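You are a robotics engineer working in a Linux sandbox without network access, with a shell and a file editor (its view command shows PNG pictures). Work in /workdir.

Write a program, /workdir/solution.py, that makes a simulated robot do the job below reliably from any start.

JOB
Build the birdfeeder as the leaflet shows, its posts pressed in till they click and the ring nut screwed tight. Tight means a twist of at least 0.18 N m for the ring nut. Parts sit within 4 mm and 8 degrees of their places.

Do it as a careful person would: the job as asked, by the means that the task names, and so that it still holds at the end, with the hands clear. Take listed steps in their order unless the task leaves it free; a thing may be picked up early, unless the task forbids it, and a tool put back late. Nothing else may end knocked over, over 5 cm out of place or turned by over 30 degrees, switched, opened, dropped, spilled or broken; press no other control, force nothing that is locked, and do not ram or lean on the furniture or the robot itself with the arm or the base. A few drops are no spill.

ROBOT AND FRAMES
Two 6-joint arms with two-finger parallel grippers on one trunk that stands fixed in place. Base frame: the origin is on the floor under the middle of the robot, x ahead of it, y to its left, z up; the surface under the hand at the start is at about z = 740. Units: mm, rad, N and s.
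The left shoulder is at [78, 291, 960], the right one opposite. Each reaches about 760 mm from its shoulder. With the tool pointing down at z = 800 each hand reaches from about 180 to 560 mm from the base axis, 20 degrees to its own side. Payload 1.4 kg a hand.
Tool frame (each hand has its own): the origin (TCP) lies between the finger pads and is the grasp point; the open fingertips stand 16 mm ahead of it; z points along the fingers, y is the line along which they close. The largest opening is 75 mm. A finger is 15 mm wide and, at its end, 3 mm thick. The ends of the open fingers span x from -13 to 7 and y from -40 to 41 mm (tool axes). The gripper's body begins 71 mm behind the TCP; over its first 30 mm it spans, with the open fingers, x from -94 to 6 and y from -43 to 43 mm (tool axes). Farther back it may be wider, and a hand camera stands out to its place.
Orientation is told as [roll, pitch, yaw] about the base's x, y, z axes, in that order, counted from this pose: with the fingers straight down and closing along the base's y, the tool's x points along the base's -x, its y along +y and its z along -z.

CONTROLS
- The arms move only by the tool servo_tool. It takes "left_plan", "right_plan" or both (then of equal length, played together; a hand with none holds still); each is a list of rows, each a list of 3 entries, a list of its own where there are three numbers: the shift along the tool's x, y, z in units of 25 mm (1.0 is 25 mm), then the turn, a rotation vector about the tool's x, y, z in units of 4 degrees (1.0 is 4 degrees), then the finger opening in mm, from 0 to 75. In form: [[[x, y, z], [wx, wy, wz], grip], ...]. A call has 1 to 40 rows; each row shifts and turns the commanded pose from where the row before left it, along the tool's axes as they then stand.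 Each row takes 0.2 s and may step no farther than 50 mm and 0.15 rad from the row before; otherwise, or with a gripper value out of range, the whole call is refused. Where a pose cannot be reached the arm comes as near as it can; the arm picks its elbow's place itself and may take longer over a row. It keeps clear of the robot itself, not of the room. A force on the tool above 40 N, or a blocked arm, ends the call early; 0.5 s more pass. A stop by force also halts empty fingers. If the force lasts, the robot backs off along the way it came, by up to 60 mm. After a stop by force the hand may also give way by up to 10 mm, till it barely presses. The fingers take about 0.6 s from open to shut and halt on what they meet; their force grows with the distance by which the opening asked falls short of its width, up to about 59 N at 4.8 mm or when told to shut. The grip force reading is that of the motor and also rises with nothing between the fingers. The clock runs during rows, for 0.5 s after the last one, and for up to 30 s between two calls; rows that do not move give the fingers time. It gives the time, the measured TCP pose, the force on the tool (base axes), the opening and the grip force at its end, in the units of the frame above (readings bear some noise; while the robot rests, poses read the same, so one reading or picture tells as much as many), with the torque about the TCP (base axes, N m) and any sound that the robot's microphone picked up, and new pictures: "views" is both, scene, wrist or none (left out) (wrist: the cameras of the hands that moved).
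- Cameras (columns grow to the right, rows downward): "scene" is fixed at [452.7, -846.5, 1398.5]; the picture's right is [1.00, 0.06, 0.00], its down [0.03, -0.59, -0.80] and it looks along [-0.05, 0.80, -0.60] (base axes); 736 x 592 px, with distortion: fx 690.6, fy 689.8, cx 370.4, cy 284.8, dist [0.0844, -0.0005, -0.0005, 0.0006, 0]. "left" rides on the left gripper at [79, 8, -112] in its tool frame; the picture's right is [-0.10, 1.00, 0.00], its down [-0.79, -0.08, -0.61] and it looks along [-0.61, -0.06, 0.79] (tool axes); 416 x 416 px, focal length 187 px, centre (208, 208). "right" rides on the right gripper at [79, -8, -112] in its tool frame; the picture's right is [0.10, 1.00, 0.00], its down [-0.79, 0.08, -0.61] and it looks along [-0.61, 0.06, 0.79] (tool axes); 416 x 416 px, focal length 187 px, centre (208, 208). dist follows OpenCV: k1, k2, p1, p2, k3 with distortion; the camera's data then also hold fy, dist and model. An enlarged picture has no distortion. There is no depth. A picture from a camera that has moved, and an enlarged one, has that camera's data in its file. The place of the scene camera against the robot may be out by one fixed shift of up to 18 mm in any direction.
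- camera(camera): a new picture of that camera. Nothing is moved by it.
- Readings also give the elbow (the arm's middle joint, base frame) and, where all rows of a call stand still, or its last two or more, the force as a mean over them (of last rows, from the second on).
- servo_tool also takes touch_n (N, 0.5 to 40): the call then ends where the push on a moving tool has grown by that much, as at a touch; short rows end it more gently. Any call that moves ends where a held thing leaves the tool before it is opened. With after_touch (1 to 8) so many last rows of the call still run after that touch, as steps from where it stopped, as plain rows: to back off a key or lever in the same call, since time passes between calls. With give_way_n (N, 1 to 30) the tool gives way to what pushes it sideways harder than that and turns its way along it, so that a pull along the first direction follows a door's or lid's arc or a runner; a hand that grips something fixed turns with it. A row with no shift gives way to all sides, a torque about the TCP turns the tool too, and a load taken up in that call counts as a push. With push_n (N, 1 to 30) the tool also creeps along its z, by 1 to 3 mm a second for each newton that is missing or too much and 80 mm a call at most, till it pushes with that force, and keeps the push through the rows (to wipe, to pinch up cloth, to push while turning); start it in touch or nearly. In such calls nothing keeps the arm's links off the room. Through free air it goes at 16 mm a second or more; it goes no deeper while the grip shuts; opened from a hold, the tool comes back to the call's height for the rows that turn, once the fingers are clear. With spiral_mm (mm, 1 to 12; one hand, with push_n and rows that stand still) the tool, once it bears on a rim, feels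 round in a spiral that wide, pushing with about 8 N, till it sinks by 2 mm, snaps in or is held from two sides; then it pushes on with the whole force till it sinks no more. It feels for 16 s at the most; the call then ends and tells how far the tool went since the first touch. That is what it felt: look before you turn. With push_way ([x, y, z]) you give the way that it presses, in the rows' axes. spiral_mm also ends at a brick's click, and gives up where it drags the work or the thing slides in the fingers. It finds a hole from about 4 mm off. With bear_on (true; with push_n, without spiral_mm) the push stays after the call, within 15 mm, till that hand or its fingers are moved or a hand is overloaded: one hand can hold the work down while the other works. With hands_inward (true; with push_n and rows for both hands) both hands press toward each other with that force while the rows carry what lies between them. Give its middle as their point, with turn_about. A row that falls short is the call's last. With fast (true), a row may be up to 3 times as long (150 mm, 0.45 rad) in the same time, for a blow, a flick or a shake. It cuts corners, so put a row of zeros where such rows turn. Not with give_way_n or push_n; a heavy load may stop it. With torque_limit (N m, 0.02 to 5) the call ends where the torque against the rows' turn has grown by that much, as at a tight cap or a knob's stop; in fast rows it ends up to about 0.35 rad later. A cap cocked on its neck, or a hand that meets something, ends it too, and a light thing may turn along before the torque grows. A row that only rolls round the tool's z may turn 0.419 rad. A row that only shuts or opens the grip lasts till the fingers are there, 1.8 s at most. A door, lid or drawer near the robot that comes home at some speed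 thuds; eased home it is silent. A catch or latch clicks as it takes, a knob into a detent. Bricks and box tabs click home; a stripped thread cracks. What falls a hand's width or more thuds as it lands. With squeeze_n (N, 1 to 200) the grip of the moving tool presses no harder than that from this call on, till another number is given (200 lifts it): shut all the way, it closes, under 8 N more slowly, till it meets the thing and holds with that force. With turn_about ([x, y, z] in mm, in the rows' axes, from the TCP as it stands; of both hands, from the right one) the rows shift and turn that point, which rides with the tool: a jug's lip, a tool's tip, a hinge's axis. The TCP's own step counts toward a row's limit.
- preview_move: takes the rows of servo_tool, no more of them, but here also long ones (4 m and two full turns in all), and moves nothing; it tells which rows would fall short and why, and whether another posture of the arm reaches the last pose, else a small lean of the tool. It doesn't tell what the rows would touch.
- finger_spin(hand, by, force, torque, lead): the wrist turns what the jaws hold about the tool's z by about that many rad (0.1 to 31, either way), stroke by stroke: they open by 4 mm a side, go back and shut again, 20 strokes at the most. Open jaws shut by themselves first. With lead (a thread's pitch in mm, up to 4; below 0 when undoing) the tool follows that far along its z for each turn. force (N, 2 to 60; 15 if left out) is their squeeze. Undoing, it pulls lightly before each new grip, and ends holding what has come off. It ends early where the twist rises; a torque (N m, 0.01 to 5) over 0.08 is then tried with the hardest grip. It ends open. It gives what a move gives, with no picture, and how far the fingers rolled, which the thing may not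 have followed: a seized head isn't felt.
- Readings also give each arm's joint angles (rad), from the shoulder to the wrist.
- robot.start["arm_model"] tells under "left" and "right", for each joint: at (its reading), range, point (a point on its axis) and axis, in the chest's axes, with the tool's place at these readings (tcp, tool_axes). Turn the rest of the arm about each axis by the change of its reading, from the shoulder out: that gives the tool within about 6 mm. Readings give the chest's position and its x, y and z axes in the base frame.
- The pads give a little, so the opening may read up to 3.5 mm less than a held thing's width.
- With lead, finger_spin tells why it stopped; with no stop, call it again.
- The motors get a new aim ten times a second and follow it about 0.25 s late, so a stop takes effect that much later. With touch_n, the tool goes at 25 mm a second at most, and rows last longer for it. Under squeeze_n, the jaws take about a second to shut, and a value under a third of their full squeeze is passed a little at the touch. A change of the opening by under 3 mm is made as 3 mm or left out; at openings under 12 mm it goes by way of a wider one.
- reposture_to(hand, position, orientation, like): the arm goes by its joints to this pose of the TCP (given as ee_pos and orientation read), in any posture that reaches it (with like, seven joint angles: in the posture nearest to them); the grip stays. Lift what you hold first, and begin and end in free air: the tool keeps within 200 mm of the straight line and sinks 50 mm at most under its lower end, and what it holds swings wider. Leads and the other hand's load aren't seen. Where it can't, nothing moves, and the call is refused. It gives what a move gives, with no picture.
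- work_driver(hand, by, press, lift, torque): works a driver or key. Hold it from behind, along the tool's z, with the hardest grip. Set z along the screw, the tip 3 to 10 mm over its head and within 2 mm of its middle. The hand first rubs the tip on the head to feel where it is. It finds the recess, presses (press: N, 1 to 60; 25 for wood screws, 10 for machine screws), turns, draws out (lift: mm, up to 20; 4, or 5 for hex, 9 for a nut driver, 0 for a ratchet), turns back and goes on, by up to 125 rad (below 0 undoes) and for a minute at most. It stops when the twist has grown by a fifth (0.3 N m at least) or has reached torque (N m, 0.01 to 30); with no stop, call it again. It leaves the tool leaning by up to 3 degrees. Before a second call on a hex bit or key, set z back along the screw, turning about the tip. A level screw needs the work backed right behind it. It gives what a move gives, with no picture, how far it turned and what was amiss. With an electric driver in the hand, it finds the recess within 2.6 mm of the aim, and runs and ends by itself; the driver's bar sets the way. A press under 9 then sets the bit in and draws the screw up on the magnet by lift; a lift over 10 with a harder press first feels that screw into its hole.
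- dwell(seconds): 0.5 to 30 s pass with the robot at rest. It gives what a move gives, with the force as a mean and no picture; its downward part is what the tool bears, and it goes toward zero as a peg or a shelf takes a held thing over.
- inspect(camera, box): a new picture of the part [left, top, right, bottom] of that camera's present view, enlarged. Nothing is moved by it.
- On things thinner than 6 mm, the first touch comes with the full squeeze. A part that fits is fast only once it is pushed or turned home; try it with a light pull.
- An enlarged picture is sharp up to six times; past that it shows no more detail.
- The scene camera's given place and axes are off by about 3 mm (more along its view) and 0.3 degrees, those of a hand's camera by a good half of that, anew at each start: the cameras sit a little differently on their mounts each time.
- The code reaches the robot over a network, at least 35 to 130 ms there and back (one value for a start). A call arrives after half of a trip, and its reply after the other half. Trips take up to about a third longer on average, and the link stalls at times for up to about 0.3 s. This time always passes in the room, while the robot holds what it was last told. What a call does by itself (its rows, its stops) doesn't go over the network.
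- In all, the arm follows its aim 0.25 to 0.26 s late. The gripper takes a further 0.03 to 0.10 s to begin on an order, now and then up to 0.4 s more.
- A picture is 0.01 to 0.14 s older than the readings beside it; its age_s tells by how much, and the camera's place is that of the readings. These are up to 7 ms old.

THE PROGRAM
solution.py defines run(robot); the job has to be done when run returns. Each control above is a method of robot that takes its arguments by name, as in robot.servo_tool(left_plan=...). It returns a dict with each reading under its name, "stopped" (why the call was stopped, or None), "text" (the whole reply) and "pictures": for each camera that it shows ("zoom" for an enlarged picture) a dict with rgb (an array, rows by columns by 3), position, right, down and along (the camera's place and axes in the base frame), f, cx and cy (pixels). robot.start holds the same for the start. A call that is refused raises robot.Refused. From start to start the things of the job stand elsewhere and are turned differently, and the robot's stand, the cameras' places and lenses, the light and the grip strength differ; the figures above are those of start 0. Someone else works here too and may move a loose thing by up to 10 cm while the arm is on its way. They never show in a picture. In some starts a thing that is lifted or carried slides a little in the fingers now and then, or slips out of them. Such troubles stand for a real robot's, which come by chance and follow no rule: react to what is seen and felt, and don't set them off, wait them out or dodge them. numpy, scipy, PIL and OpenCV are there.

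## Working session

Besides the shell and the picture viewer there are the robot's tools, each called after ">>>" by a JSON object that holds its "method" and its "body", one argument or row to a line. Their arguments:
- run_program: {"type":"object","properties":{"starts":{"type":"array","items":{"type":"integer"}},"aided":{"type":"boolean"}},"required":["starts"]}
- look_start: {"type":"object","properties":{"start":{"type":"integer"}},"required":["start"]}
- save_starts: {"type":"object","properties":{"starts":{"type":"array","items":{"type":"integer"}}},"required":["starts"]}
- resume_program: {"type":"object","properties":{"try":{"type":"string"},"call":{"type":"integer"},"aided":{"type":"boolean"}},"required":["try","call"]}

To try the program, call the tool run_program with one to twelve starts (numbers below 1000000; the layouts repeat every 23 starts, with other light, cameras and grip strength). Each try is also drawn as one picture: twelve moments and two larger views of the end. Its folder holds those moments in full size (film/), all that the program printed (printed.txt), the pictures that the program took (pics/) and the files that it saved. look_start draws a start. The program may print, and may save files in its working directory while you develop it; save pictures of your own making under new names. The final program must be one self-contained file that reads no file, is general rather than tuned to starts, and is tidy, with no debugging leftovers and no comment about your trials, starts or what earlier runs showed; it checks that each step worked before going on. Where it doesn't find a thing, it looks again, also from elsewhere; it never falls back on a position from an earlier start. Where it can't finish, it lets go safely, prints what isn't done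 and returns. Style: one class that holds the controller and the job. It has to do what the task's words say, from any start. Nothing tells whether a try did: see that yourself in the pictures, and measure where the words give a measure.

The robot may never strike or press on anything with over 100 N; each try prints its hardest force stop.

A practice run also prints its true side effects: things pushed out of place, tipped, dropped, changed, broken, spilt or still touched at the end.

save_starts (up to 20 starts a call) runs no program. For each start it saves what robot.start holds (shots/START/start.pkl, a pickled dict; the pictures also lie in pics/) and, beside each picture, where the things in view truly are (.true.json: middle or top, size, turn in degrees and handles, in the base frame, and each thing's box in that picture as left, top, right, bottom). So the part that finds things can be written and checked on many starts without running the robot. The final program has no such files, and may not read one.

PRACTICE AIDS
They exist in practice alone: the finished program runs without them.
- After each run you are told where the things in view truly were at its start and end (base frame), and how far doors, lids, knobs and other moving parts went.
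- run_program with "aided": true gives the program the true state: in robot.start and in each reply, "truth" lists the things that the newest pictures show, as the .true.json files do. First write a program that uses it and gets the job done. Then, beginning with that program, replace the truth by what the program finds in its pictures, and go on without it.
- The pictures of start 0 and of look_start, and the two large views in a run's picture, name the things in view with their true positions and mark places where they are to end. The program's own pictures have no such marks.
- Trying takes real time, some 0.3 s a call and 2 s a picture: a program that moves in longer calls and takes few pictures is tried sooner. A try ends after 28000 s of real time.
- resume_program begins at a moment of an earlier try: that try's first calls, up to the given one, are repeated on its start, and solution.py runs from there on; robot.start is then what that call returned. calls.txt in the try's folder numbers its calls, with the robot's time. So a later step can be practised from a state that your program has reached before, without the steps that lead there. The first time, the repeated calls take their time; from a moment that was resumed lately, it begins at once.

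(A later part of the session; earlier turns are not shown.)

```bash
cd /workdir && ls && wc -l src/*.py solution.py && tail -5 /tmp/mem.txt; free -m
```

```text
__pycache__
build.sh
dev
feas.sh
idst.py
mm.py
mont.py
mv.py
pics
resume.txt
runs
sc.py
shots
sl.sh
sm.py
solution.py
src
start0
sv.py
   186 src/a_geom.py
   260 src/b_models.py
   306 src/c_vision.py
   209 src/d_plan.py
   377 src/e_class.py
   287 src/f_job.py
    76 src/g_nut.py
    90 src/h_main.py
  1937 solution.py
  3728 total
16:00 382 1.33
               total        used        free      shared  buff/cache   available
Mem:            3984         370        3515          13         336        3614
Swap:              0           0           0
```

```bash
cd /workdir && cat src/h_main.py
```

```text
    # ------------------------------------------------------------ the whole job

    def vacant(self, kind):
        """The seats for this kind of part that are still empty."""
        taken = [thing.pose[:2, 3] for thing in self.all_of(kind) if thing.holder is self.base]
        return [seat for seat in seats(kind) if all(norm((self.base.pose @ seat)[:2, 3] - spot) > 10 for spot in taken)]

    def choose(self, kind):
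        """What to do next with a part of this kind. The far and the awkward seats are filled first, and a part
        is kept back for a seat that it can only be taken to once the other parts are out of the way."""
        loose = [thing for thing in self.all_of(kind) if thing.holder is not self.base]
        places = [seat @ KINDS[kind].turns for seat in self.vacant(kind)]
        plans = [self.plan(loose, turns, kind) for turns in places]
        kept = [self.plan(loose, turns, kind, without=loose).thing for turns, plan in zip(places, plans) if not plan.thing]
        free = [thing for thing in loose if not any(thing is other for other in kept)]
        for options in [self.plan(free, turns, kind) for turns in places if len(free) < len(loose)], plans:
            if any(plan.thing for plan in options):
                return min((plan for plan in options if plan.thing),
                           key=lambda plan: plan.value - 0.05 * (self.base.pose @ plan.place)[0, 3])
        for thing, turns in product(loose, places):
            plan = self.plan_relay(thing, turns) if thing.holder is None else None
            if plan and plan.thing:
                return plan
        raise RuntimeError('the %s cannot be brought to its place' % kind)

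    def replan(self, plan):
        """Chooses anew where the load is to go, now that it is known how it lies in the fingers."""
        kind, grip = plan.thing.kind, plan.thing.grip
        places = np.vstack([seat @ KINDS[kind].turns for seat in self.vacant(kind)])
        value, release = place_merits(plan.arm.model, grip[None], np.array([plan.width]), self.base.pose @ places,
                                      self.obstacles(), kind)
        if value.max() > -np.inf:
            plan.place, plan.release = places[value.argmax()], release[0, value.argmax()]

    def put_in(self, plan):
        self.line_up(plan)
        clicks = self.clicks
        self.enter(plan)
        self.lower(plan)
        if plan.thing.kind == 'post' and not any(self.press(plan, clicks) for _ in range(3)):
            self.flaws.append('a post did not click')
        self.let_go(plan, self.base)

    def install(self, kind):
        """Takes a part of this kind and brings it to its seat, or to where it can be taken better."""
        if any(arm.load for arm in self.arms):
            self.replan(self.task)
        else:
            lost = [thing for thing in self.things if thing.lost]
            if not self.search(['base', 'rack', kind], lost[0].pose[:2, 3] if lost else (400, 0)):
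                raise RuntimeError('a %s cannot be found' % kind)
            self.task = self.choose(kind)
            self.take(self.task)
        (self.set_down if self.task.relay else self.put_in)(self.task)

    def recover(self):
        """Brings the hands into free air after a step has failed, and notes a load that is gone."""
        for arm in self.arms:
            thing = arm.load
            if thing and not self.holding(self.task):
                thing.pose, thing.lost = rested(thing.kind, self.load_pose(arm)), True
                thing.grip = arm.load = None
            if not arm.load and arm.opening < 1:
                self.set_fingers(arm, opening_for(self.task.width))
            rise = arm.free_height - self.tool(arm)[2, 3]
            if rise > 10:
                self.reach(arm, shift(z=rise) @ self.tool(arm), 10, touch_n=20)

    def persist(self, step, *arguments):
        for self.failures in range(6):
            try:
                return step(*arguments)
            except RuntimeError as trouble:
                print('Setback: %s.' % trouble)
                self.recover()
        raise RuntimeError('too many setbacks')

    def build(self):
        self.persist(self.survey)
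        for kind in KINDS:
            while self.vacant(kind):
                self.persist(self.install, kind)
        self.persist(self.screw, self.all_of('nut')[0])
        for arm in self.arms:
            self.persist(self.park, arm)


def run(robot):
    Builder(robot).build()
```

>>> {"method": "run_program", "body": {
  "starts": [0,1,2,3,4,5,6,7,8,9,10,11],
  "aided": true
}}

```text
start 0: the program ran to its end; ended at 1155 s after 879 calls; force stops 0; side effects: none; picture: runs/048_start0/film.png
truly, at the start (base frame, mm): birdfeeder base middle [435.0, 100.0, 851.0], turned -90.0 degrees; seed cone middle [310.0, 356.0, 761.0], turned 91.0 degrees; amber pane middle [468.0, -137.0, 798.0], turned -91.0 degrees; bird perch middle [251.0, -178.0, 761.0], turned -146.0 degrees; amber pane middle [467.0, -261.0, 798.0], turned -91.0 degrees; bird perch middle [589.0, 35.0, 761.0], turned -104.0 degrees; amber pane middle [416.0, -137.0, 798.0], turned -91.0 degrees; bird perch middle [252.0, 0.0, 761.0], turned -43.0 degrees; amber pane middle [415.0, -261.0, 798.0], turned -91.0 degrees; bird perch middle [654.0, -365.0, 761.0], turned -112.0 degrees; jelly cup middle [609.0, 178.0, 753.0], turned 144.0 degrees; jelly cup middle [259.0, 202.0, 753.0], turned -123.0 degrees; top frame middle [291.0, 491.0, 746.0], turned -169.0 degrees; birdfeeder roof middle [606.0, 424.0, 773.0], turned -77.0 degrees; roof washer middle [252.0, 98.0, 742.0], turned 177.0 degrees; corner post middle [526.0, -95.0, 812.0], turned -91.0 degrees
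truly, at the end (base frame, mm): birdfeeder base middle [437.0, 100.0, 851.0], turned -90.0 degrees; seed cone middle [437.0, 99.0, 769.0], turned 110.0 degrees; amber pane middle [437.0, 145.0, 818.0], turned 0.0 degrees; bird perch middle [437.0, 207.0, 769.0], turned 0.0 degrees; bird perch middle [437.0, -7.0, 769.0], turned -180.0 degrees; bird perch middle [543.0, 99.0, 769.0], turned 90.0 degrees; amber pane middle [436.0, 55.0, 818.0], turned 180.0 degrees; bird perch middle [330.0, 100.0, 769.0], turned -90.0 degrees; jelly cup middle [358.0, 180.0, 761.0], turned 48.0 degrees; jelly cup middle [357.0, 21.0, 761.0], turned -1.0 degrees; birdfeeder roof middle [436.0, 99.0, 913.0], turned 180.0 degrees; roof washer middle [437.0, 99.0, 949.0], turned -137.0 degrees; corner post middle [392.0, 145.0, 816.0], turned -180.0 degrees; corner post middle [392.0, 55.0, 816.0], turned -90.0 degrees; corner post middle [482.0, 55.0, 816.0], turned -1.0 degrees; corner post middle [482.0, 145.0, 816.0], turned 1.0 degrees
Setback: the post cannot be watched.
Setback: the post cannot be watched.
Setback: the cup was not where it had been.
Setback: the nut does not slide home.
Setback: the nut cannot be brought to its place.
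Setback: the nut cannot be brought to its place.
Setback: the nut cannot be brought to its place.
Setback: the nut cannot be brought to its place.
Setback: the nut cannot be brought to its place.
EXC

start 1: the program ran to its end; ended at 816 s after 645 calls; force stops 0; side effects: none; picture: runs/048_start1/film.png
truly, at the start (base frame, mm): birdfeeder base middle [513.0, 71.0, 851.0], turned -102.0 degrees; seed cone middle [531.0, 294.0, 761.0], turned -78.0 degrees; amber pane middle [523.0, -183.0, 798.0], turned -90.0 degrees; bird perch middle [415.0, -94.0, 761.0], turned -174.0 degrees; amber pane middle [523.0, -307.0, 798.0], turned -90.0 degrees; bird perch middle [513.0, -497.0, 761.0], turned 49.0 degrees; amber pane middle [471.0, -183.0, 798.0], turned -90.0 degrees; bird perch middle [651.0, -195.0, 761.0], turned 116.0 degrees; amber pane middle [471.0, -307.0, 798.0], turned -90.0 degrees; bird perch middle [315.0, -86.0, 761.0], turned -103.0 degrees; jelly cup middle [318.0, 60.0, 753.0], turned 82.0 degrees; jelly cup middle [390.0, 266.0, 753.0], turned 48.0 degrees; top frame middle [362.0, 489.0, 746.0], turned -22.0 degrees; birdfeeder roof middle [603.0, 452.0, 773.0], turned 88.0 degrees; roof washer middle [329.0, 297.0, 742.0], turned 50.0 degrees; corner post middle [580.0, -140.0, 812.0], turned -90.0 degrees
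truly, at the end (base frame, mm): birdfeeder base middle [513.0, 71.0, 851.0], turned -103.0 degrees; amber pane middle [523.0, 115.0, 818.0], turned -13.0 degrees; bird perch middle [617.0, 48.0, 769.0], turned -103.0 degrees; amber pane middle [468.0, 81.0, 818.0], turned 77.0 degrees; bird perch middle [513.0, -497.0, 761.0], turned 49.0 degrees; amber pane middle [557.0, 62.0, 818.0], turned -103.0 degrees; bird perch middle [651.0, -195.0, 761.0], turned 116.0 degrees; amber pane middle [503.0, 27.0, 818.0], turned 168.0 degrees; bird perch middle [313.0, -78.0, 746.0], turned -134.0 degrees; jelly cup middle [420.0, 11.0, 761.0], turned -175.0 degrees; jelly cup middle [454.0, 165.0, 761.0], turned 13.0 degrees; top frame middle [362.0, 489.0, 746.0], turned -22.0 degrees; birdfeeder roof middle [603.0, 452.0, 773.0], turned 88.0 degrees; roof washer middle [329.0, 297.0, 742.0], turned 50.0 degrees; corner post middle [566.0, 106.0, 816.0], turned -103.0 degrees; corner post middle [459.0, 37.0, 816.0], turned -14.0 degrees
Setback: the cone cannot be seen in the hand.
Setback: the cone cannot be seen in the hand.
Setback: the cone cannot be seen in the hand.
Setback: the cone cannot be seen in the hand.
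Setback: the perch was not where it had been.
Setback: the perch lies so that it cannot be gripped.
Setback: the perch lies so that it cannot be gripped.
Setback: the perch lies so that it cannot be gripped.
Setback: the perch lies so that it cannot be gripped.
Setback: the perch lies so that it cannot be gripped.
EXC

start 2: the program ran to its end; ended at 1349 s after 1166 calls; force stops 0; side effects: birds nut is still touched; picture: runs/048_start2/film.png
truly, at the start (base frame, mm): birdfeeder base middle [464.0, 138.0, 851.0], turned 79.0 degrees; seed cone middle [528.0, 373.0, 761.0], turned -154.0 degrees; amber pane middle [473.0, -83.0, 798.0], turned -90.0 degrees; bird perch middle [262.0, -297.0, 761.0], turned 49.0 degrees; amber pane middle [473.0, -207.0, 798.0], turned -90.0 degrees; bird perch middle [665.0, -298.0, 761.0], turned 84.0 degrees; amber pane middle [421.0, -83.0, 798.0], turned -90.0 degrees; bird perch middle [261.0, -111.0, 761.0], turned -34.0 degrees; amber pane middle [421.0, -207.0, 798.0], turned -90.0 degrees; bird perch middle [268.0, 27.0, 761.0], turned 42.0 degrees; jelly cup middle [233.0, 116.0, 753.0], turned 2.0 degrees; jelly cup middle [408.0, 349.0, 753.0], turned -97.0 degrees; top frame middle [293.0, 463.0, 746.0], turned 171.0 degrees; birdfeeder roof middle [526.0, 541.0, 773.0], turned -102.0 degrees; roof washer middle [263.0, 173.0, 742.0], turned -168.0 degrees; corner post middle [530.0, -40.0, 812.0], turned -90.0 degrees
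truly, at the end (base frame, mm): birdfeeder base middle [508.0, 137.0, 851.0], turned 72.0 degrees; amber pane middle [495.0, 94.0, 818.0], turned -18.0 degrees; bird perch middle [407.0, 170.0, 769.0], turned 72.0 degrees; bird perch middle [611.0, 104.0, 769.0], turned 72.0 degrees; bird perch middle [476.0, 35.0, 769.0], turned -18.0 degrees; jelly cup middle [560.0, 36.0, 761.0], turned 149.0 degrees; birdfeeder roof middle [508.0, 136.0, 913.0], turned 160.0 degrees; roof washer middle [508.0, 137.0, 949.0], turned -128.0 degrees; corner post middle [452.0, 108.0, 816.0], turned -18.0 degrees; corner post middle [537.0, 80.0, 816.0], turned -18.0 degrees; ring nut middle [511.0, 135.0, 1092.0], turned 129.0 degrees; leaflet middle [777.0, 286.0, 873.0], turned -107.0 degrees; parts holder middle [425.0, -145.0, 749.0], turned -90.0 degrees
Setback: the post cannot be watched.
Setback: the pane does not go in.
Setback: the pane does not go in.
Setback: the nut cannot be watched.
Setback: the nut cannot be watched.
Setback: the nut cannot be watched.
Setback: the nut cannot be watched.
Setback: the nut cannot be watched.
Setback: the nut cannot be watched.
EXC

start 3: the program ran to its end; ended at 2364 s after 1360 calls; force stops 0; side effects: none; picture: runs/048_start3/film.png
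truly, at the start (base frame, mm): birdfeeder base middle [440.0, 4.0, 851.0], turned 178.0 degrees; seed cone middle [614.0, 95.0, 761.0], turned -104.0 degrees; amber pane middle [473.0, -233.0, 798.0], turned -90.0 degrees; bird perch middle [627.0, -221.0, 761.0], turned 79.0 degrees; amber pane middle [473.0, -357.0, 798.0], turned -90.0 degrees; bird perch middle [617.0, -455.0, 761.0], turned 180.0 degrees; amber pane middle [421.0, -233.0, 798.0], turned -90.0 degrees; bird perch middle [442.0, -510.0, 761.0], turned 17.0 degrees; amber pane middle [421.0, -357.0, 798.0], turned -90.0 degrees; bird perch middle [275.0, -488.0, 761.0], turned 140.0 degrees; jelly cup middle [609.0, -74.0, 753.0], turned 143.0 degrees; jelly cup middle [298.0, 194.0, 753.0], turned 105.0 degrees; top frame middle [311.0, 375.0, 746.0], turned 95.0 degrees; birdfeeder roof middle [607.0, 387.0, 773.0], turned 65.0 degrees; roof washer middle [372.0, 216.0, 742.0], turned 47.0 degrees; corner post middle [530.0, -190.0, 812.0], turned -90.0 degrees
truly, at the end (base frame, mm): birdfeeder base middle [440.0, 4.0, 851.0], turned 179.0 degrees; seed cone middle [440.0, 4.0, 769.0], turned -91.0 degrees; amber pane middle [395.0, 4.0, 818.0], turned -91.0 degrees; bird perch middle [627.0, -221.0, 761.0], turned 79.0 degrees; amber pane middle [439.0, -41.0, 818.0], turned -1.0 degrees; bird perch middle [617.0, -455.0, 761.0], turned 180.0 degrees; amber pane middle [485.0, 3.0, 818.0], turned -91.0 degrees; bird perch middle [442.0, -510.0, 761.0], turned 17.0 degrees; amber pane middle [441.0, 49.0, 818.0], turned -1.0 degrees; bird perch middle [275.0, -488.0, 761.0], turned 140.0 degrees; jelly cup middle [-41.0, -256.0, 18.0], turned 40.0 degrees; jelly cup middle [521.0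, 80.0, 761.0], turned 105.0 degrees; top frame middle [311.0, 375.0, 746.0], turned 95.0 degrees; birdfeeder roof middle [607.0, 387.0, 773.0], turned 65.0 degrees; roof washer middle [372.0, 216.0, 742.0], turned 47.0 degrees; corner post middle [394.0, -40.0, 816.0], turned -91.0 degrees
Setback: the cup was not gripped well.
Setback: a cup cannot be found.
Setback: a cup cannot be found.
Setback: a cup cannot be found.
Setback: a cup cannot be found.
Setback: a cup cannot be found.
EXC

start 4: the program ran to its end; ended at 1547 s after 1113 calls; force stops 0; side effects: none; picture: runs/048_start4/film.png
truly, at the start (base frame, mm): birdfeeder base middle [453.0, 140.0, 851.0], turned -83.0 degrees; seed cone middle [556.0, 351.0, 761.0], turned -43.0 degrees; amber pane middle [423.0, -83.0, 798.0], turned -90.0 degrees; bird perch middle [211.0, -45.0, 761.0], turned -50.0 degrees; amber pane middle [423.0, -207.0, 798.0], turned -90.0 degrees; bird perch middle [207.0, -196.0, 761.0], turned 93.0 degrees; amber pane middle [371.0, -83.0, 798.0], turned -90.0 degrees; bird perch middle [259.0, 170.0, 761.0], turned -116.0 degrees; amber pane middle [371.0, -207.0, 798.0], turned -90.0 degrees; bird perch middle [335.0, -326.0, 761.0], turned -20.0 degrees; jelly cup middle [187.0, 223.0, 753.0], turned -131.0 degrees; jelly cup middle [233.0, 65.0, 753.0], turned -65.0 degrees; top frame middle [332.0, 550.0, 746.0], turned -47.0 degrees; birdfeeder roof middle [571.0, 544.0, 773.0], turned -156.0 degrees; roof washer middle [358.0, 324.0, 742.0], turned 63.0 degrees; corner post middle [480.0, -40.0, 812.0], turned -90.0 degrees
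truly, at the end (base frame, mm): birdfeeder base middle [456.0, 137.0, 851.0], turned -85.0 degrees; amber pane middle [452.0, 181.0, 818.0], turned 5.0 degrees; bird perch middle [350.0, 128.0, 769.0], turned -85.0 degrees; amber pane middle [411.0, 133.0, 818.0], turned -85.0 degrees; bird perch middle [446.0, 243.0, 769.0], turned -175.0 degrees; amber pane middle [501.0, 141.0, 818.0], turned -85.0 degrees; bird perch middle [563.0, 146.0, 769.0], turned -85.0 degrees; amber pane middle [461.0, 92.0, 818.0], turned -175.0 degrees; bird perch middle [465.0, 31.0, 769.0], turned 5.0 degrees; jelly cup middle [369.0, 208.0, 761.0], turned -80.0 degrees; jelly cup middle [383.0, 50.0, 761.0], turned -120.0 degrees; birdfeeder roof middle [456.0, 137.0, 913.0], turned -175.0 degrees; roof washer middle [456.0, 137.0, 948.0], turned 54.0 degrees; corner post middle [407.0, 178.0, 816.0], turned -175.0 degrees; corner post middle [416.0, 88.0, 816.0], turned -86.0 degrees; corner post middle [497.0, 186.0, 816.0], turned -86.0 degrees
Setback: the post cannot be watched.
Setback: the post cannot be watched.
Setback: the post cannot be watched.
Setback: the left arm was stopped on its way.
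Setback: the perch does not go in.
DONE

start 5: the program ran to its end; ended at 390 s after 236 calls; force stops 0; side effects: birds post is still touched; picture: runs/048_start5/film.png
truly, at the start (base frame, mm): birdfeeder base middle [430.0, 62.0, 851.0], turned 95.0 degrees; seed cone middle [621.0, 207.0, 761.0], turned -121.0 degrees; amber pane middle [480.0, -178.0, 798.0], turned -91.0 degrees; bird perch middle [607.0, 53.0, 761.0], turned 102.0 degrees; amber pane middle [478.0, -302.0, 798.0], turned -91.0 degrees; bird perch middle [629.0, -185.0, 761.0], turned -95.0 degrees; amber pane middle [428.0, -178.0, 798.0], turned -91.0 degrees; bird perch middle [331.0, -108.0, 761.0], turned 28.0 degrees; amber pane middle [426.0, -302.0, 798.0], turned -91.0 degrees; bird perch middle [398.0, -402.0, 761.0], turned -5.0 degrees; jelly cup middle [643.0, -36.0, 753.0], turned -176.0 degrees; jelly cup middle [463.0, 251.0, 753.0], turned 58.0 degrees; top frame middle [395.0, 468.0, 746.0], turned -90.0 degrees; birdfeeder roof middle [685.0, 387.0, 773.0], turned 56.0 degrees; roof washer middle [269.0, 102.0, 742.0], turned 79.0 degrees; corner post middle [538.0, -136.0, 812.0], turned -91.0 degrees
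truly, at the end (base frame, mm): birdfeeder base middle [460.0, 68.0, 851.0], turned 95.0 degrees; seed cone middle [460.0, 67.0, 769.0], turned -14.0 degrees; amber pane middle [480.0, -178.0, 798.0], turned -91.0 degrees; bird perch middle [607.0, 53.0, 761.0], turned 102.0 degrees; amber pane middle [478.0, -302.0, 798.0], turned -91.0 degrees; bird perch middle [629.0, -185.0, 761.0], turned -95.0 degrees; amber pane middle [428.0, -178.0, 798.0], turned -91.0 degrees; bird perch middle [331.0, -108.0, 761.0], turned 28.0 degrees; amber pane middle [426.0, -302.0, 798.0], turned -91.0 degrees; bird perch middle [398.0, -402.0, 761.0], turned -5.0 degrees; jelly cup middle [643.0, -36.0, 753.0], turned -176.0 degrees; jelly cup middle [463.0, 251.0, 753.0], turned 58.0 degrees; top frame middle [395.0, 468.0, 746.0], turned -90.0 degrees; birdfeeder roof middle [685.0, 387.0, 773.0], turned 56.0 degrees; roof washer middle [269.0, 102.0, 742.0], turned 79.0 degrees; corner post middle [538.0, -136.0, 812.0], turned -91.0 degrees
Setback: the cone cannot be watched.
Setback: the rack was not where it had been.
Setback: the rack was not where it had been.
Setback: the base was not where it had been.
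Setback: the base was not where it had been.
Setback: the base was not where it had been.
Setback: the base was not where it had been.
EXC

start 6: the program ran to its end; ended at 1443 s after 1055 calls; force stops 0; side effects: none; picture: runs/048_start6/film.png
truly, at the start (base frame, mm): birdfeeder base middle [479.0, -10.0, 851.0], turned 91.0 degrees; seed cone middle [426.0, 209.0, 761.0], turned -15.0 degrees; amber pane middle [473.0, -233.0, 798.0], turned -90.0 degrees; bird perch middle [630.0, -496.0, 761.0], turned 118.0 degrees; amber pane middle [473.0, -357.0, 798.0], turned -90.0 degrees; bird perch middle [264.0, -448.0, 761.0], turned -13.0 degrees; amber pane middle [421.0, -233.0, 798.0], turned -90.0 degrees; bird perch middle [658.0, -347.0, 761.0], turned -81.0 degrees; amber pane middle [421.0, -357.0, 798.0], turned -90.0 degrees; bird perch middle [492.0, -507.0, 761.0], turned -121.0 degrees; jelly cup middle [554.0, 166.0, 753.0], turned -107.0 degrees; jelly cup middle [244.0, 68.0, 753.0], turned -40.0 degrees; top frame middle [333.0, 448.0, 746.0], turned -90.0 degrees; birdfeeder roof middle [589.0, 342.0, 773.0], turned -164.0 degrees; roof washer middle [330.0, 144.0, 742.0], turned -100.0 degrees; corner post middle [530.0, -190.0, 812.0], turned -90.0 degrees
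truly, at the end (base frame, mm): birdfeeder base middle [481.0, -4.0, 851.0], turned 90.0 degrees; amber pane middle [435.0, -3.0, 818.0], turned -90.0 degrees; bird perch middle [481.0, 104.0, 769.0], turned 180.0 degrees; amber pane middle [480.0, -48.0, 818.0], turned 0.0 degrees; bird perch middle [481.0, -110.0, 769.0], turned 0.0 degrees; amber pane middle [525.0, -4.0, 818.0], turned -90.0 degrees; bird perch middle [374.0, -3.0, 769.0], turned 90.0 degrees; amber pane middle [480.0, 41.0, 818.0], turned 0.0 degrees; bird perch middle [587.0, -4.0, 769.0], turned -90.0 degrees; jelly cup middle [560.0, 74.0, 761.0], turned 177.0 degrees; jelly cup middle [559.0, -82.0, 761.0], turned -87.0 degrees; birdfeeder roof middle [480.0, -3.0, 913.0], turned 90.0 degrees; roof washer middle [480.0, -3.0, 948.0], turned -175.0 degrees; corner post middle [436.0, -48.0, 816.0], turned -89.0 degrees; corner post middle [526.0, -49.0, 816.0], turned 0.0 degrees; corner post middle [436.0, 42.0, 816.0], turned -89.0 degrees
DONE

start 7: the program ran to its end; ended at 1440 s after 994 calls; force stops 0; side effects: none; picture: runs/048_start7/film.png
truly, at the start (base frame, mm): birdfeeder base middle [350.0, 23.0, 851.0], turned -91.0 degrees; seed cone middle [559.0, 175.0, 761.0], turned -175.0 degrees; amber pane middle [453.0, -221.0, 798.0], turned -88.0 degrees; bird perch middle [619.0, -354.0, 761.0], turned -72.0 degrees; amber pane middle [458.0, -345.0, 798.0], turned -88.0 degrees; bird perch middle [352.0, -356.0, 765.0], turned -88.0 degrees; amber pane middle [401.0, -222.0, 798.0], turned -88.0 degrees; bird perch middle [280.0, -174.0, 761.0], turned 56.0 degrees; amber pane middle [406.0, -346.0, 798.0], turned -88.0 degrees; bird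 perch middle [242.0, -327.0, 761.0], turned -81.0 degrees; jelly cup middle [569.0, -94.0, 753.0], turned 18.0 degrees; jelly cup middle [354.0, 199.0, 753.0], turned -95.0 degrees; top frame middle [308.0, 368.0, 746.0], turned 133.0 degrees; birdfeeder roof middle [618.0, 351.0, 773.0], turned 99.0 degrees; roof washer middle [494.0, 221.0, 742.0], turned 118.0 degrees; corner post middle [509.0, -176.0, 812.0], turned -88.0 degrees
truly, at the end (base frame, mm): birdfeeder base middle [407.0, 27.0, 851.0], turned -92.0 degrees; seed cone middle [407.0, 27.0, 769.0], turned 155.0 degrees; amber pane middle [362.0, 28.0, 818.0], turned -93.0 degrees; bird perch middle [300.0, 31.0, 769.0], turned 88.0 degrees; amber pane middle [405.0, -18.0, 818.0], turned -2.0 degrees; amber pane middle [452.0, 24.0, 818.0], turned -92.0 degrees; bird perch middle [514.0, 23.0, 769.0], turned 88.0 degrees; amber pane middle [409.0, 71.0, 818.0], turned -2.0 degrees; jelly cup middle [332.0, 109.0, 761.0], turned 24.0 degrees; jelly cup middle [324.0, -49.0, 761.0], turned 138.0 degrees; birdfeeder roof middle [407.0, 26.0, 913.0], turned -2.0 degrees; roof washer middle [406.0, 26.0, 948.0], turned 161.0 degrees; corner post middle [454.0, 70.0, 816.0], turned -93.0 degrees; corner post middle [364.0, 73.0, 816.0], turned -2.0 degrees; corner post middle [450.0, -20.0, 816.0], turned -93.0 degrees; corner post middle [360.0, -17.0, 816.0], turned -2.0 degrees
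DONE

start 8: the program ran to its end; ended at 1339 s after 961 calls; force stops 0; side effects: birds perch is still touched; picture: runs/048_start8/film.png
truly, at the start (base frame, mm): birdfeeder base middle [450.0, 31.0, 851.0], turned -98.0 degrees; seed cone middle [521.0, 257.0, 761.0], turned 84.0 degrees; amber pane middle [515.0, -195.0, 798.0], turned -92.0 degrees; bird perch middle [273.0, -85.0, 761.0], turned 61.0 degrees; amber pane middle [510.0, -319.0, 798.0], turned -92.0 degrees; bird perch middle [278.0, -211.0, 761.0], turned 86.0 degrees; amber pane middle [463.0, -193.0, 798.0], turned -92.0 degrees; bird perch middle [263.0, 55.0, 761.0], turned 66.0 degrees; amber pane middle [458.0, -317.0, 798.0], turned -92.0 degrees; bird perch middle [329.0, -374.0, 761.0], turned 101.0 degrees; jelly cup middle [271.0, 173.0, 753.0], turned 8.0 degrees; jelly cup middle [358.0, 204.0, 753.0], turned -118.0 degrees; top frame middle [304.0, 397.0, 746.0], turned -9.0 degrees; birdfeeder roof middle [505.0, 429.0, 773.0], turned -154.0 degrees; roof washer middle [384.0, 271.0, 742.0], turned 107.0 degrees; corner post middle [574.0, -154.0, 812.0], turned -92.0 degrees
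truly, at the end (base frame, mm): birdfeeder base middle [450.0, 32.0, 851.0], turned -98.0 degrees; amber pane middle [456.0, 76.0, 818.0], turned -9.0 degrees; bird perch middle [556.0, 16.0, 769.0], turned 81.0 degrees; amber pane middle [405.0, 38.0, 818.0], turned -99.0 degrees; bird perch middle [465.0, 140.0, 805.0], turned 172.0 degrees; amber pane middle [494.0, 25.0, 818.0], turned -98.0 degrees; bird perch middle [343.0, 48.0, 770.0], turned 82.0 degrees; amber pane middle [443.0, -13.0, 818.0], turned 171.0 degrees; bird perch middle [329.0, -374.0, 761.0], turned 101.0 degrees; jelly cup middle [360.0, -35.0, 761.0], turned -135.0 degrees; jelly cup middle [383.0, 122.0, 761.0], turned -90.0 degrees; top frame middle [304.0, 397.0, 746.0], turned -9.0 degrees; birdfeeder roof middle [505.0, 429.0, 773.0], turned -154.0 degrees; roof washer middle [384.0, 271.0, 742.0], turned 107.0 degrees; corner post middle [501.0, 70.0, 816.0], turned 172.0 degrees; corner post middle [399.0, -6.0, 816.0], turned -9.0 degrees
Setback: the cup was not gripped well.
Setback: the base was not where it had been.
Setback: the perch does not go in.
Setback: there is no free way for the left hand.
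Setback: there is no free way for the left hand.
Setback: there is no free way for the left hand.
Setback: there is no free way for the left hand.
Setback: there is no free way for the left hand.
EXC

start 9: the program ran to its end; ended at 371 s after 225 calls; force stops 0; side effects: birds cone is still touched; picture: runs/048_start9/film.png
truly, at the start (base frame, mm): birdfeeder base middle [418.0, -60.0, 851.0], turned 175.0 degrees; seed cone middle [404.0, 134.0, 761.0], turned 75.0 degrees; amber pane middle [473.0, -283.0, 798.0], turned -90.0 degrees; bird perch middle [431.0, -509.0, 761.0], turned 41.0 degrees; amber pane middle [473.0, -407.0, 798.0], turned -90.0 degrees; bird perch middle [737.0, -428.0, 761.0], turned 159.0 degrees; amber pane middle [421.0, -283.0, 798.0], turned -90.0 degrees; bird perch middle [247.0, -154.0, 761.0], turned -87.0 degrees; amber pane middle [421.0, -407.0, 798.0], turned -90.0 degrees; bird perch middle [249.0, -311.0, 761.0], turned 57.0 degrees; jelly cup middle [286.0, 180.0, 753.0], turned -159.0 degrees; jelly cup middle [577.0, 127.0, 753.0], turned -162.0 degrees; top frame middle [334.0, 298.0, 746.0], turned -12.0 degrees; birdfeeder roof middle [548.0, 335.0, 773.0], turned -142.0 degrees; roof washer middle [226.0, 76.0, 742.0], turned 91.0 degrees; corner post middle [530.0, -240.0, 812.0], turned -90.0 degrees
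truly, at the end (base frame, mm): birdfeeder base middle [406.0, -39.0, 851.0], turned 174.0 degrees; seed cone middle [396.0, -71.0, 1015.0], turned 81.0 degrees; amber pane middle [473.0, -283.0, 798.0], turned -90.0 degrees; bird perch middle [431.0, -509.0, 761.0], turned 41.0 degrees; amber pane middle [473.0, -407.0, 798.0], turned -90.0 degrees; bird perch middle [737.0, -428.0, 761.0], turned 159.0 degrees; amber pane middle [421.0, -283.0, 798.0], turned -90.0 degrees; bird perch middle [247.0, -154.0, 761.0], turned -87.0 degrees; amber pane middle [421.0, -407.0, 798.0], turned -90.0 degrees; bird perch middle [249.0, -311.0, 761.0], turned 57.0 degrees; jelly cup middle [286.0, 180.0, 753.0], turned -159.0 degrees; jelly cup middle [577.0, 127.0, 753.0], turned -162.0 degrees; top frame middle [334.0, 298.0, 746.0], turned -12.0 degrees; birdfeeder roof middle [548.0, 335.0, 773.0], turned -142.0 degrees; roof washer middle [226.0, 76.0, 742.0], turned 91.0 degrees; corner post middle [530.0, -240.0, 812.0], turned -90.0 degrees
Setback: the cone does not slide home.
Setback: the cone cannot be seen in the hand.
Setback: the cone cannot be seen in the hand.
Setback: the base was not where it had been.
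Setback: the base was not where it had been.
Setback: the base was not where it had been.
EXC

start 10: the program ran to its end; ended at 509 s after 352 calls; force stops 1, the hardest at 40 N; side effects: birds post is still touched; picture: runs/048_start10/film.png
truly, at the start (base frame, mm): birdfeeder base middle [364.0, 47.0, 851.0], turned -92.0 degrees; seed cone middle [273.0, 245.0, 761.0], turned -45.0 degrees; amber pane middle [473.0, -183.0, 798.0], turned -90.0 degrees; bird perch middle [213.0, -82.0, 761.0], turned -97.0 degrees; amber pane middle [473.0, -307.0, 798.0], turned -90.0 degrees; bird perch middle [650.0, -405.0, 761.0], turned 39.0 degrees; amber pane middle [421.0, -183.0, 798.0], turned -90.0 degrees; bird perch middle [258.0, -316.0, 761.0], turned 80.0 degrees; amber pane middle [421.0, -307.0, 798.0], turned -90.0 degrees; bird perch middle [443.0, -466.0, 746.0], turned -177.0 degrees; jelly cup middle [608.0, 107.0, 753.0], turned 29.0 degrees; jelly cup middle [595.0, -9.0, 753.0], turned 57.0 degrees; top frame middle [420.0, 509.0, 746.0], turned 126.0 degrees; birdfeeder roof middle [634.0, 456.0, 773.0], turned -72.0 degrees; roof washer middle [519.0, 160.0, 742.0], turned 99.0 degrees; corner post middle [530.0, -140.0, 812.0], turned -90.0 degrees
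truly, at the end (base frame, mm): birdfeeder base middle [326.0, 47.0, 851.0], turned -85.0 degrees; seed cone middle [326.0, 48.0, 769.0], turned -13.0 degrees; amber pane middle [473.0, -183.0, 798.0], turned -90.0 degrees; bird perch middle [213.0, -82.0, 761.0], turned -96.0 degrees; amber pane middle [473.0, -307.0, 798.0], turned -90.0 degrees; bird perch middle [650.0, -405.0, 761.0], turned 39.0 degrees; amber pane middle [421.0, -183.0, 798.0], turned -90.0 degrees; bird perch middle [258.0, -316.0, 761.0], turned 80.0 degrees; amber pane middle [421.0, -307.0, 798.0], turned -90.0 degrees; bird perch middle [443.0, -466.0, 746.0], turned -177.0 degrees; jelly cup middle [608.0, 107.0, 753.0], turned 29.0 degrees; jelly cup middle [595.0, -9.0, 753.0], turned 57.0 degrees; top frame middle [420.0, 509.0, 746.0], turned 126.0 degrees; birdfeeder roof middle [634.0, 456.0, 773.0], turned -72.0 degrees; roof washer middle [519.0, 160.0, 742.0], turned 99.0 degrees; corner post middle [302.0, 94.0, 816.0], turned 180.0 degrees
Setback: the left hand met something.
Setback: the base was not where it had been.
Setback: the base was not where it had been.
Setback: the base was not where it had been.
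Setback: the base was not where it had been.
Setback: the base was not where it had been.
Setback: the base was not where it had been.
EXC

start 11: the program ran to its end; ended at 1160 s after 855 calls; force stops 0; side effects: none; picture: runs/048_start11/film.png
truly, at the start (base frame, mm): birdfeeder base middle [415.0, 9.0, 851.0], turned -89.0 degrees; seed cone middle [369.0, 177.0, 761.0], turned -167.0 degrees; amber pane middle [428.0, -225.0, 798.0], turned -89.0 degrees; bird perch middle [263.0, -76.0, 761.0], turned 101.0 degrees; amber pane middle [430.0, -349.0, 798.0], turned -89.0 degrees; bird perch middle [544.0, -250.0, 761.0], turned 92.0 degrees; amber pane middle [376.0, -226.0, 798.0], turned -89.0 degrees; bird perch middle [415.0, -504.0, 761.0], turned -79.0 degrees; amber pane middle [378.0, -350.0, 798.0], turned -89.0 degrees; bird perch middle [221.0, -413.0, 761.0], turned 36.0 degrees; jelly cup middle [281.0, 177.0, 753.0], turned 175.0 degrees; jelly cup middle [590.0, 200.0, 753.0], turned 13.0 degrees; top frame middle [298.0, 367.0, 746.0], turned -61.0 degrees; birdfeeder roof middle [533.0, 365.0, 773.0], turned -109.0 degrees; roof washer middle [221.0, 159.0, 742.0], turned -169.0 degrees; corner post middle [484.0, -181.0, 812.0], turned -89.0 degrees
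truly, at the end (base frame, mm): birdfeeder base middle [417.0, 9.0, 851.0], turned -89.0 degrees; amber pane middle [372.0, 8.0, 818.0], turned -89.0 degrees; bird perch middle [524.0, 11.0, 769.0], turned 91.0 degrees; bird perch middle [419.0, -98.0, 769.0], turned 1.0 degrees; bird perch middle [415.0, 116.0, 769.0], turned 1.0 degrees; amber pane middle [415.0, 54.0, 818.0], turned 1.0 degrees; bird perch middle [310.0, 7.0, 769.0], turned 91.0 degrees; jelly cup middle [340.0, -73.0, 761.0], turned 130.0 degrees; jelly cup middle [336.0, 86.0, 761.0], turned -79.0 degrees; top frame middle [417.0, 9.0, 880.0], turned 1.0 degrees; birdfeeder roof middle [417.0, 9.0, 913.0], turned -89.0 degrees; roof washer middle [418.0, 9.0, 949.0], turned -34.0 degrees; corner post middle [371.0, 53.0, 816.0], turned 2.0 degrees; corner post middle [461.0, 55.0, 816.0], turned -88.0 degrees; corner post middle [373.0, -37.0, 816.0], turned -88.0 degrees; ring nut middle [276.0, 87.0, 747.0], turned 157.0 degrees
Setback: the nut did not come up with the hand.
Setback: the nut cannot be brought to its place.
Setback: the nut cannot be brought to its place.
Setback: the nut cannot be brought to its place.
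Setback: the nut cannot be brought to its place.
Setback: the nut cannot be brought to its place.
EXC
```

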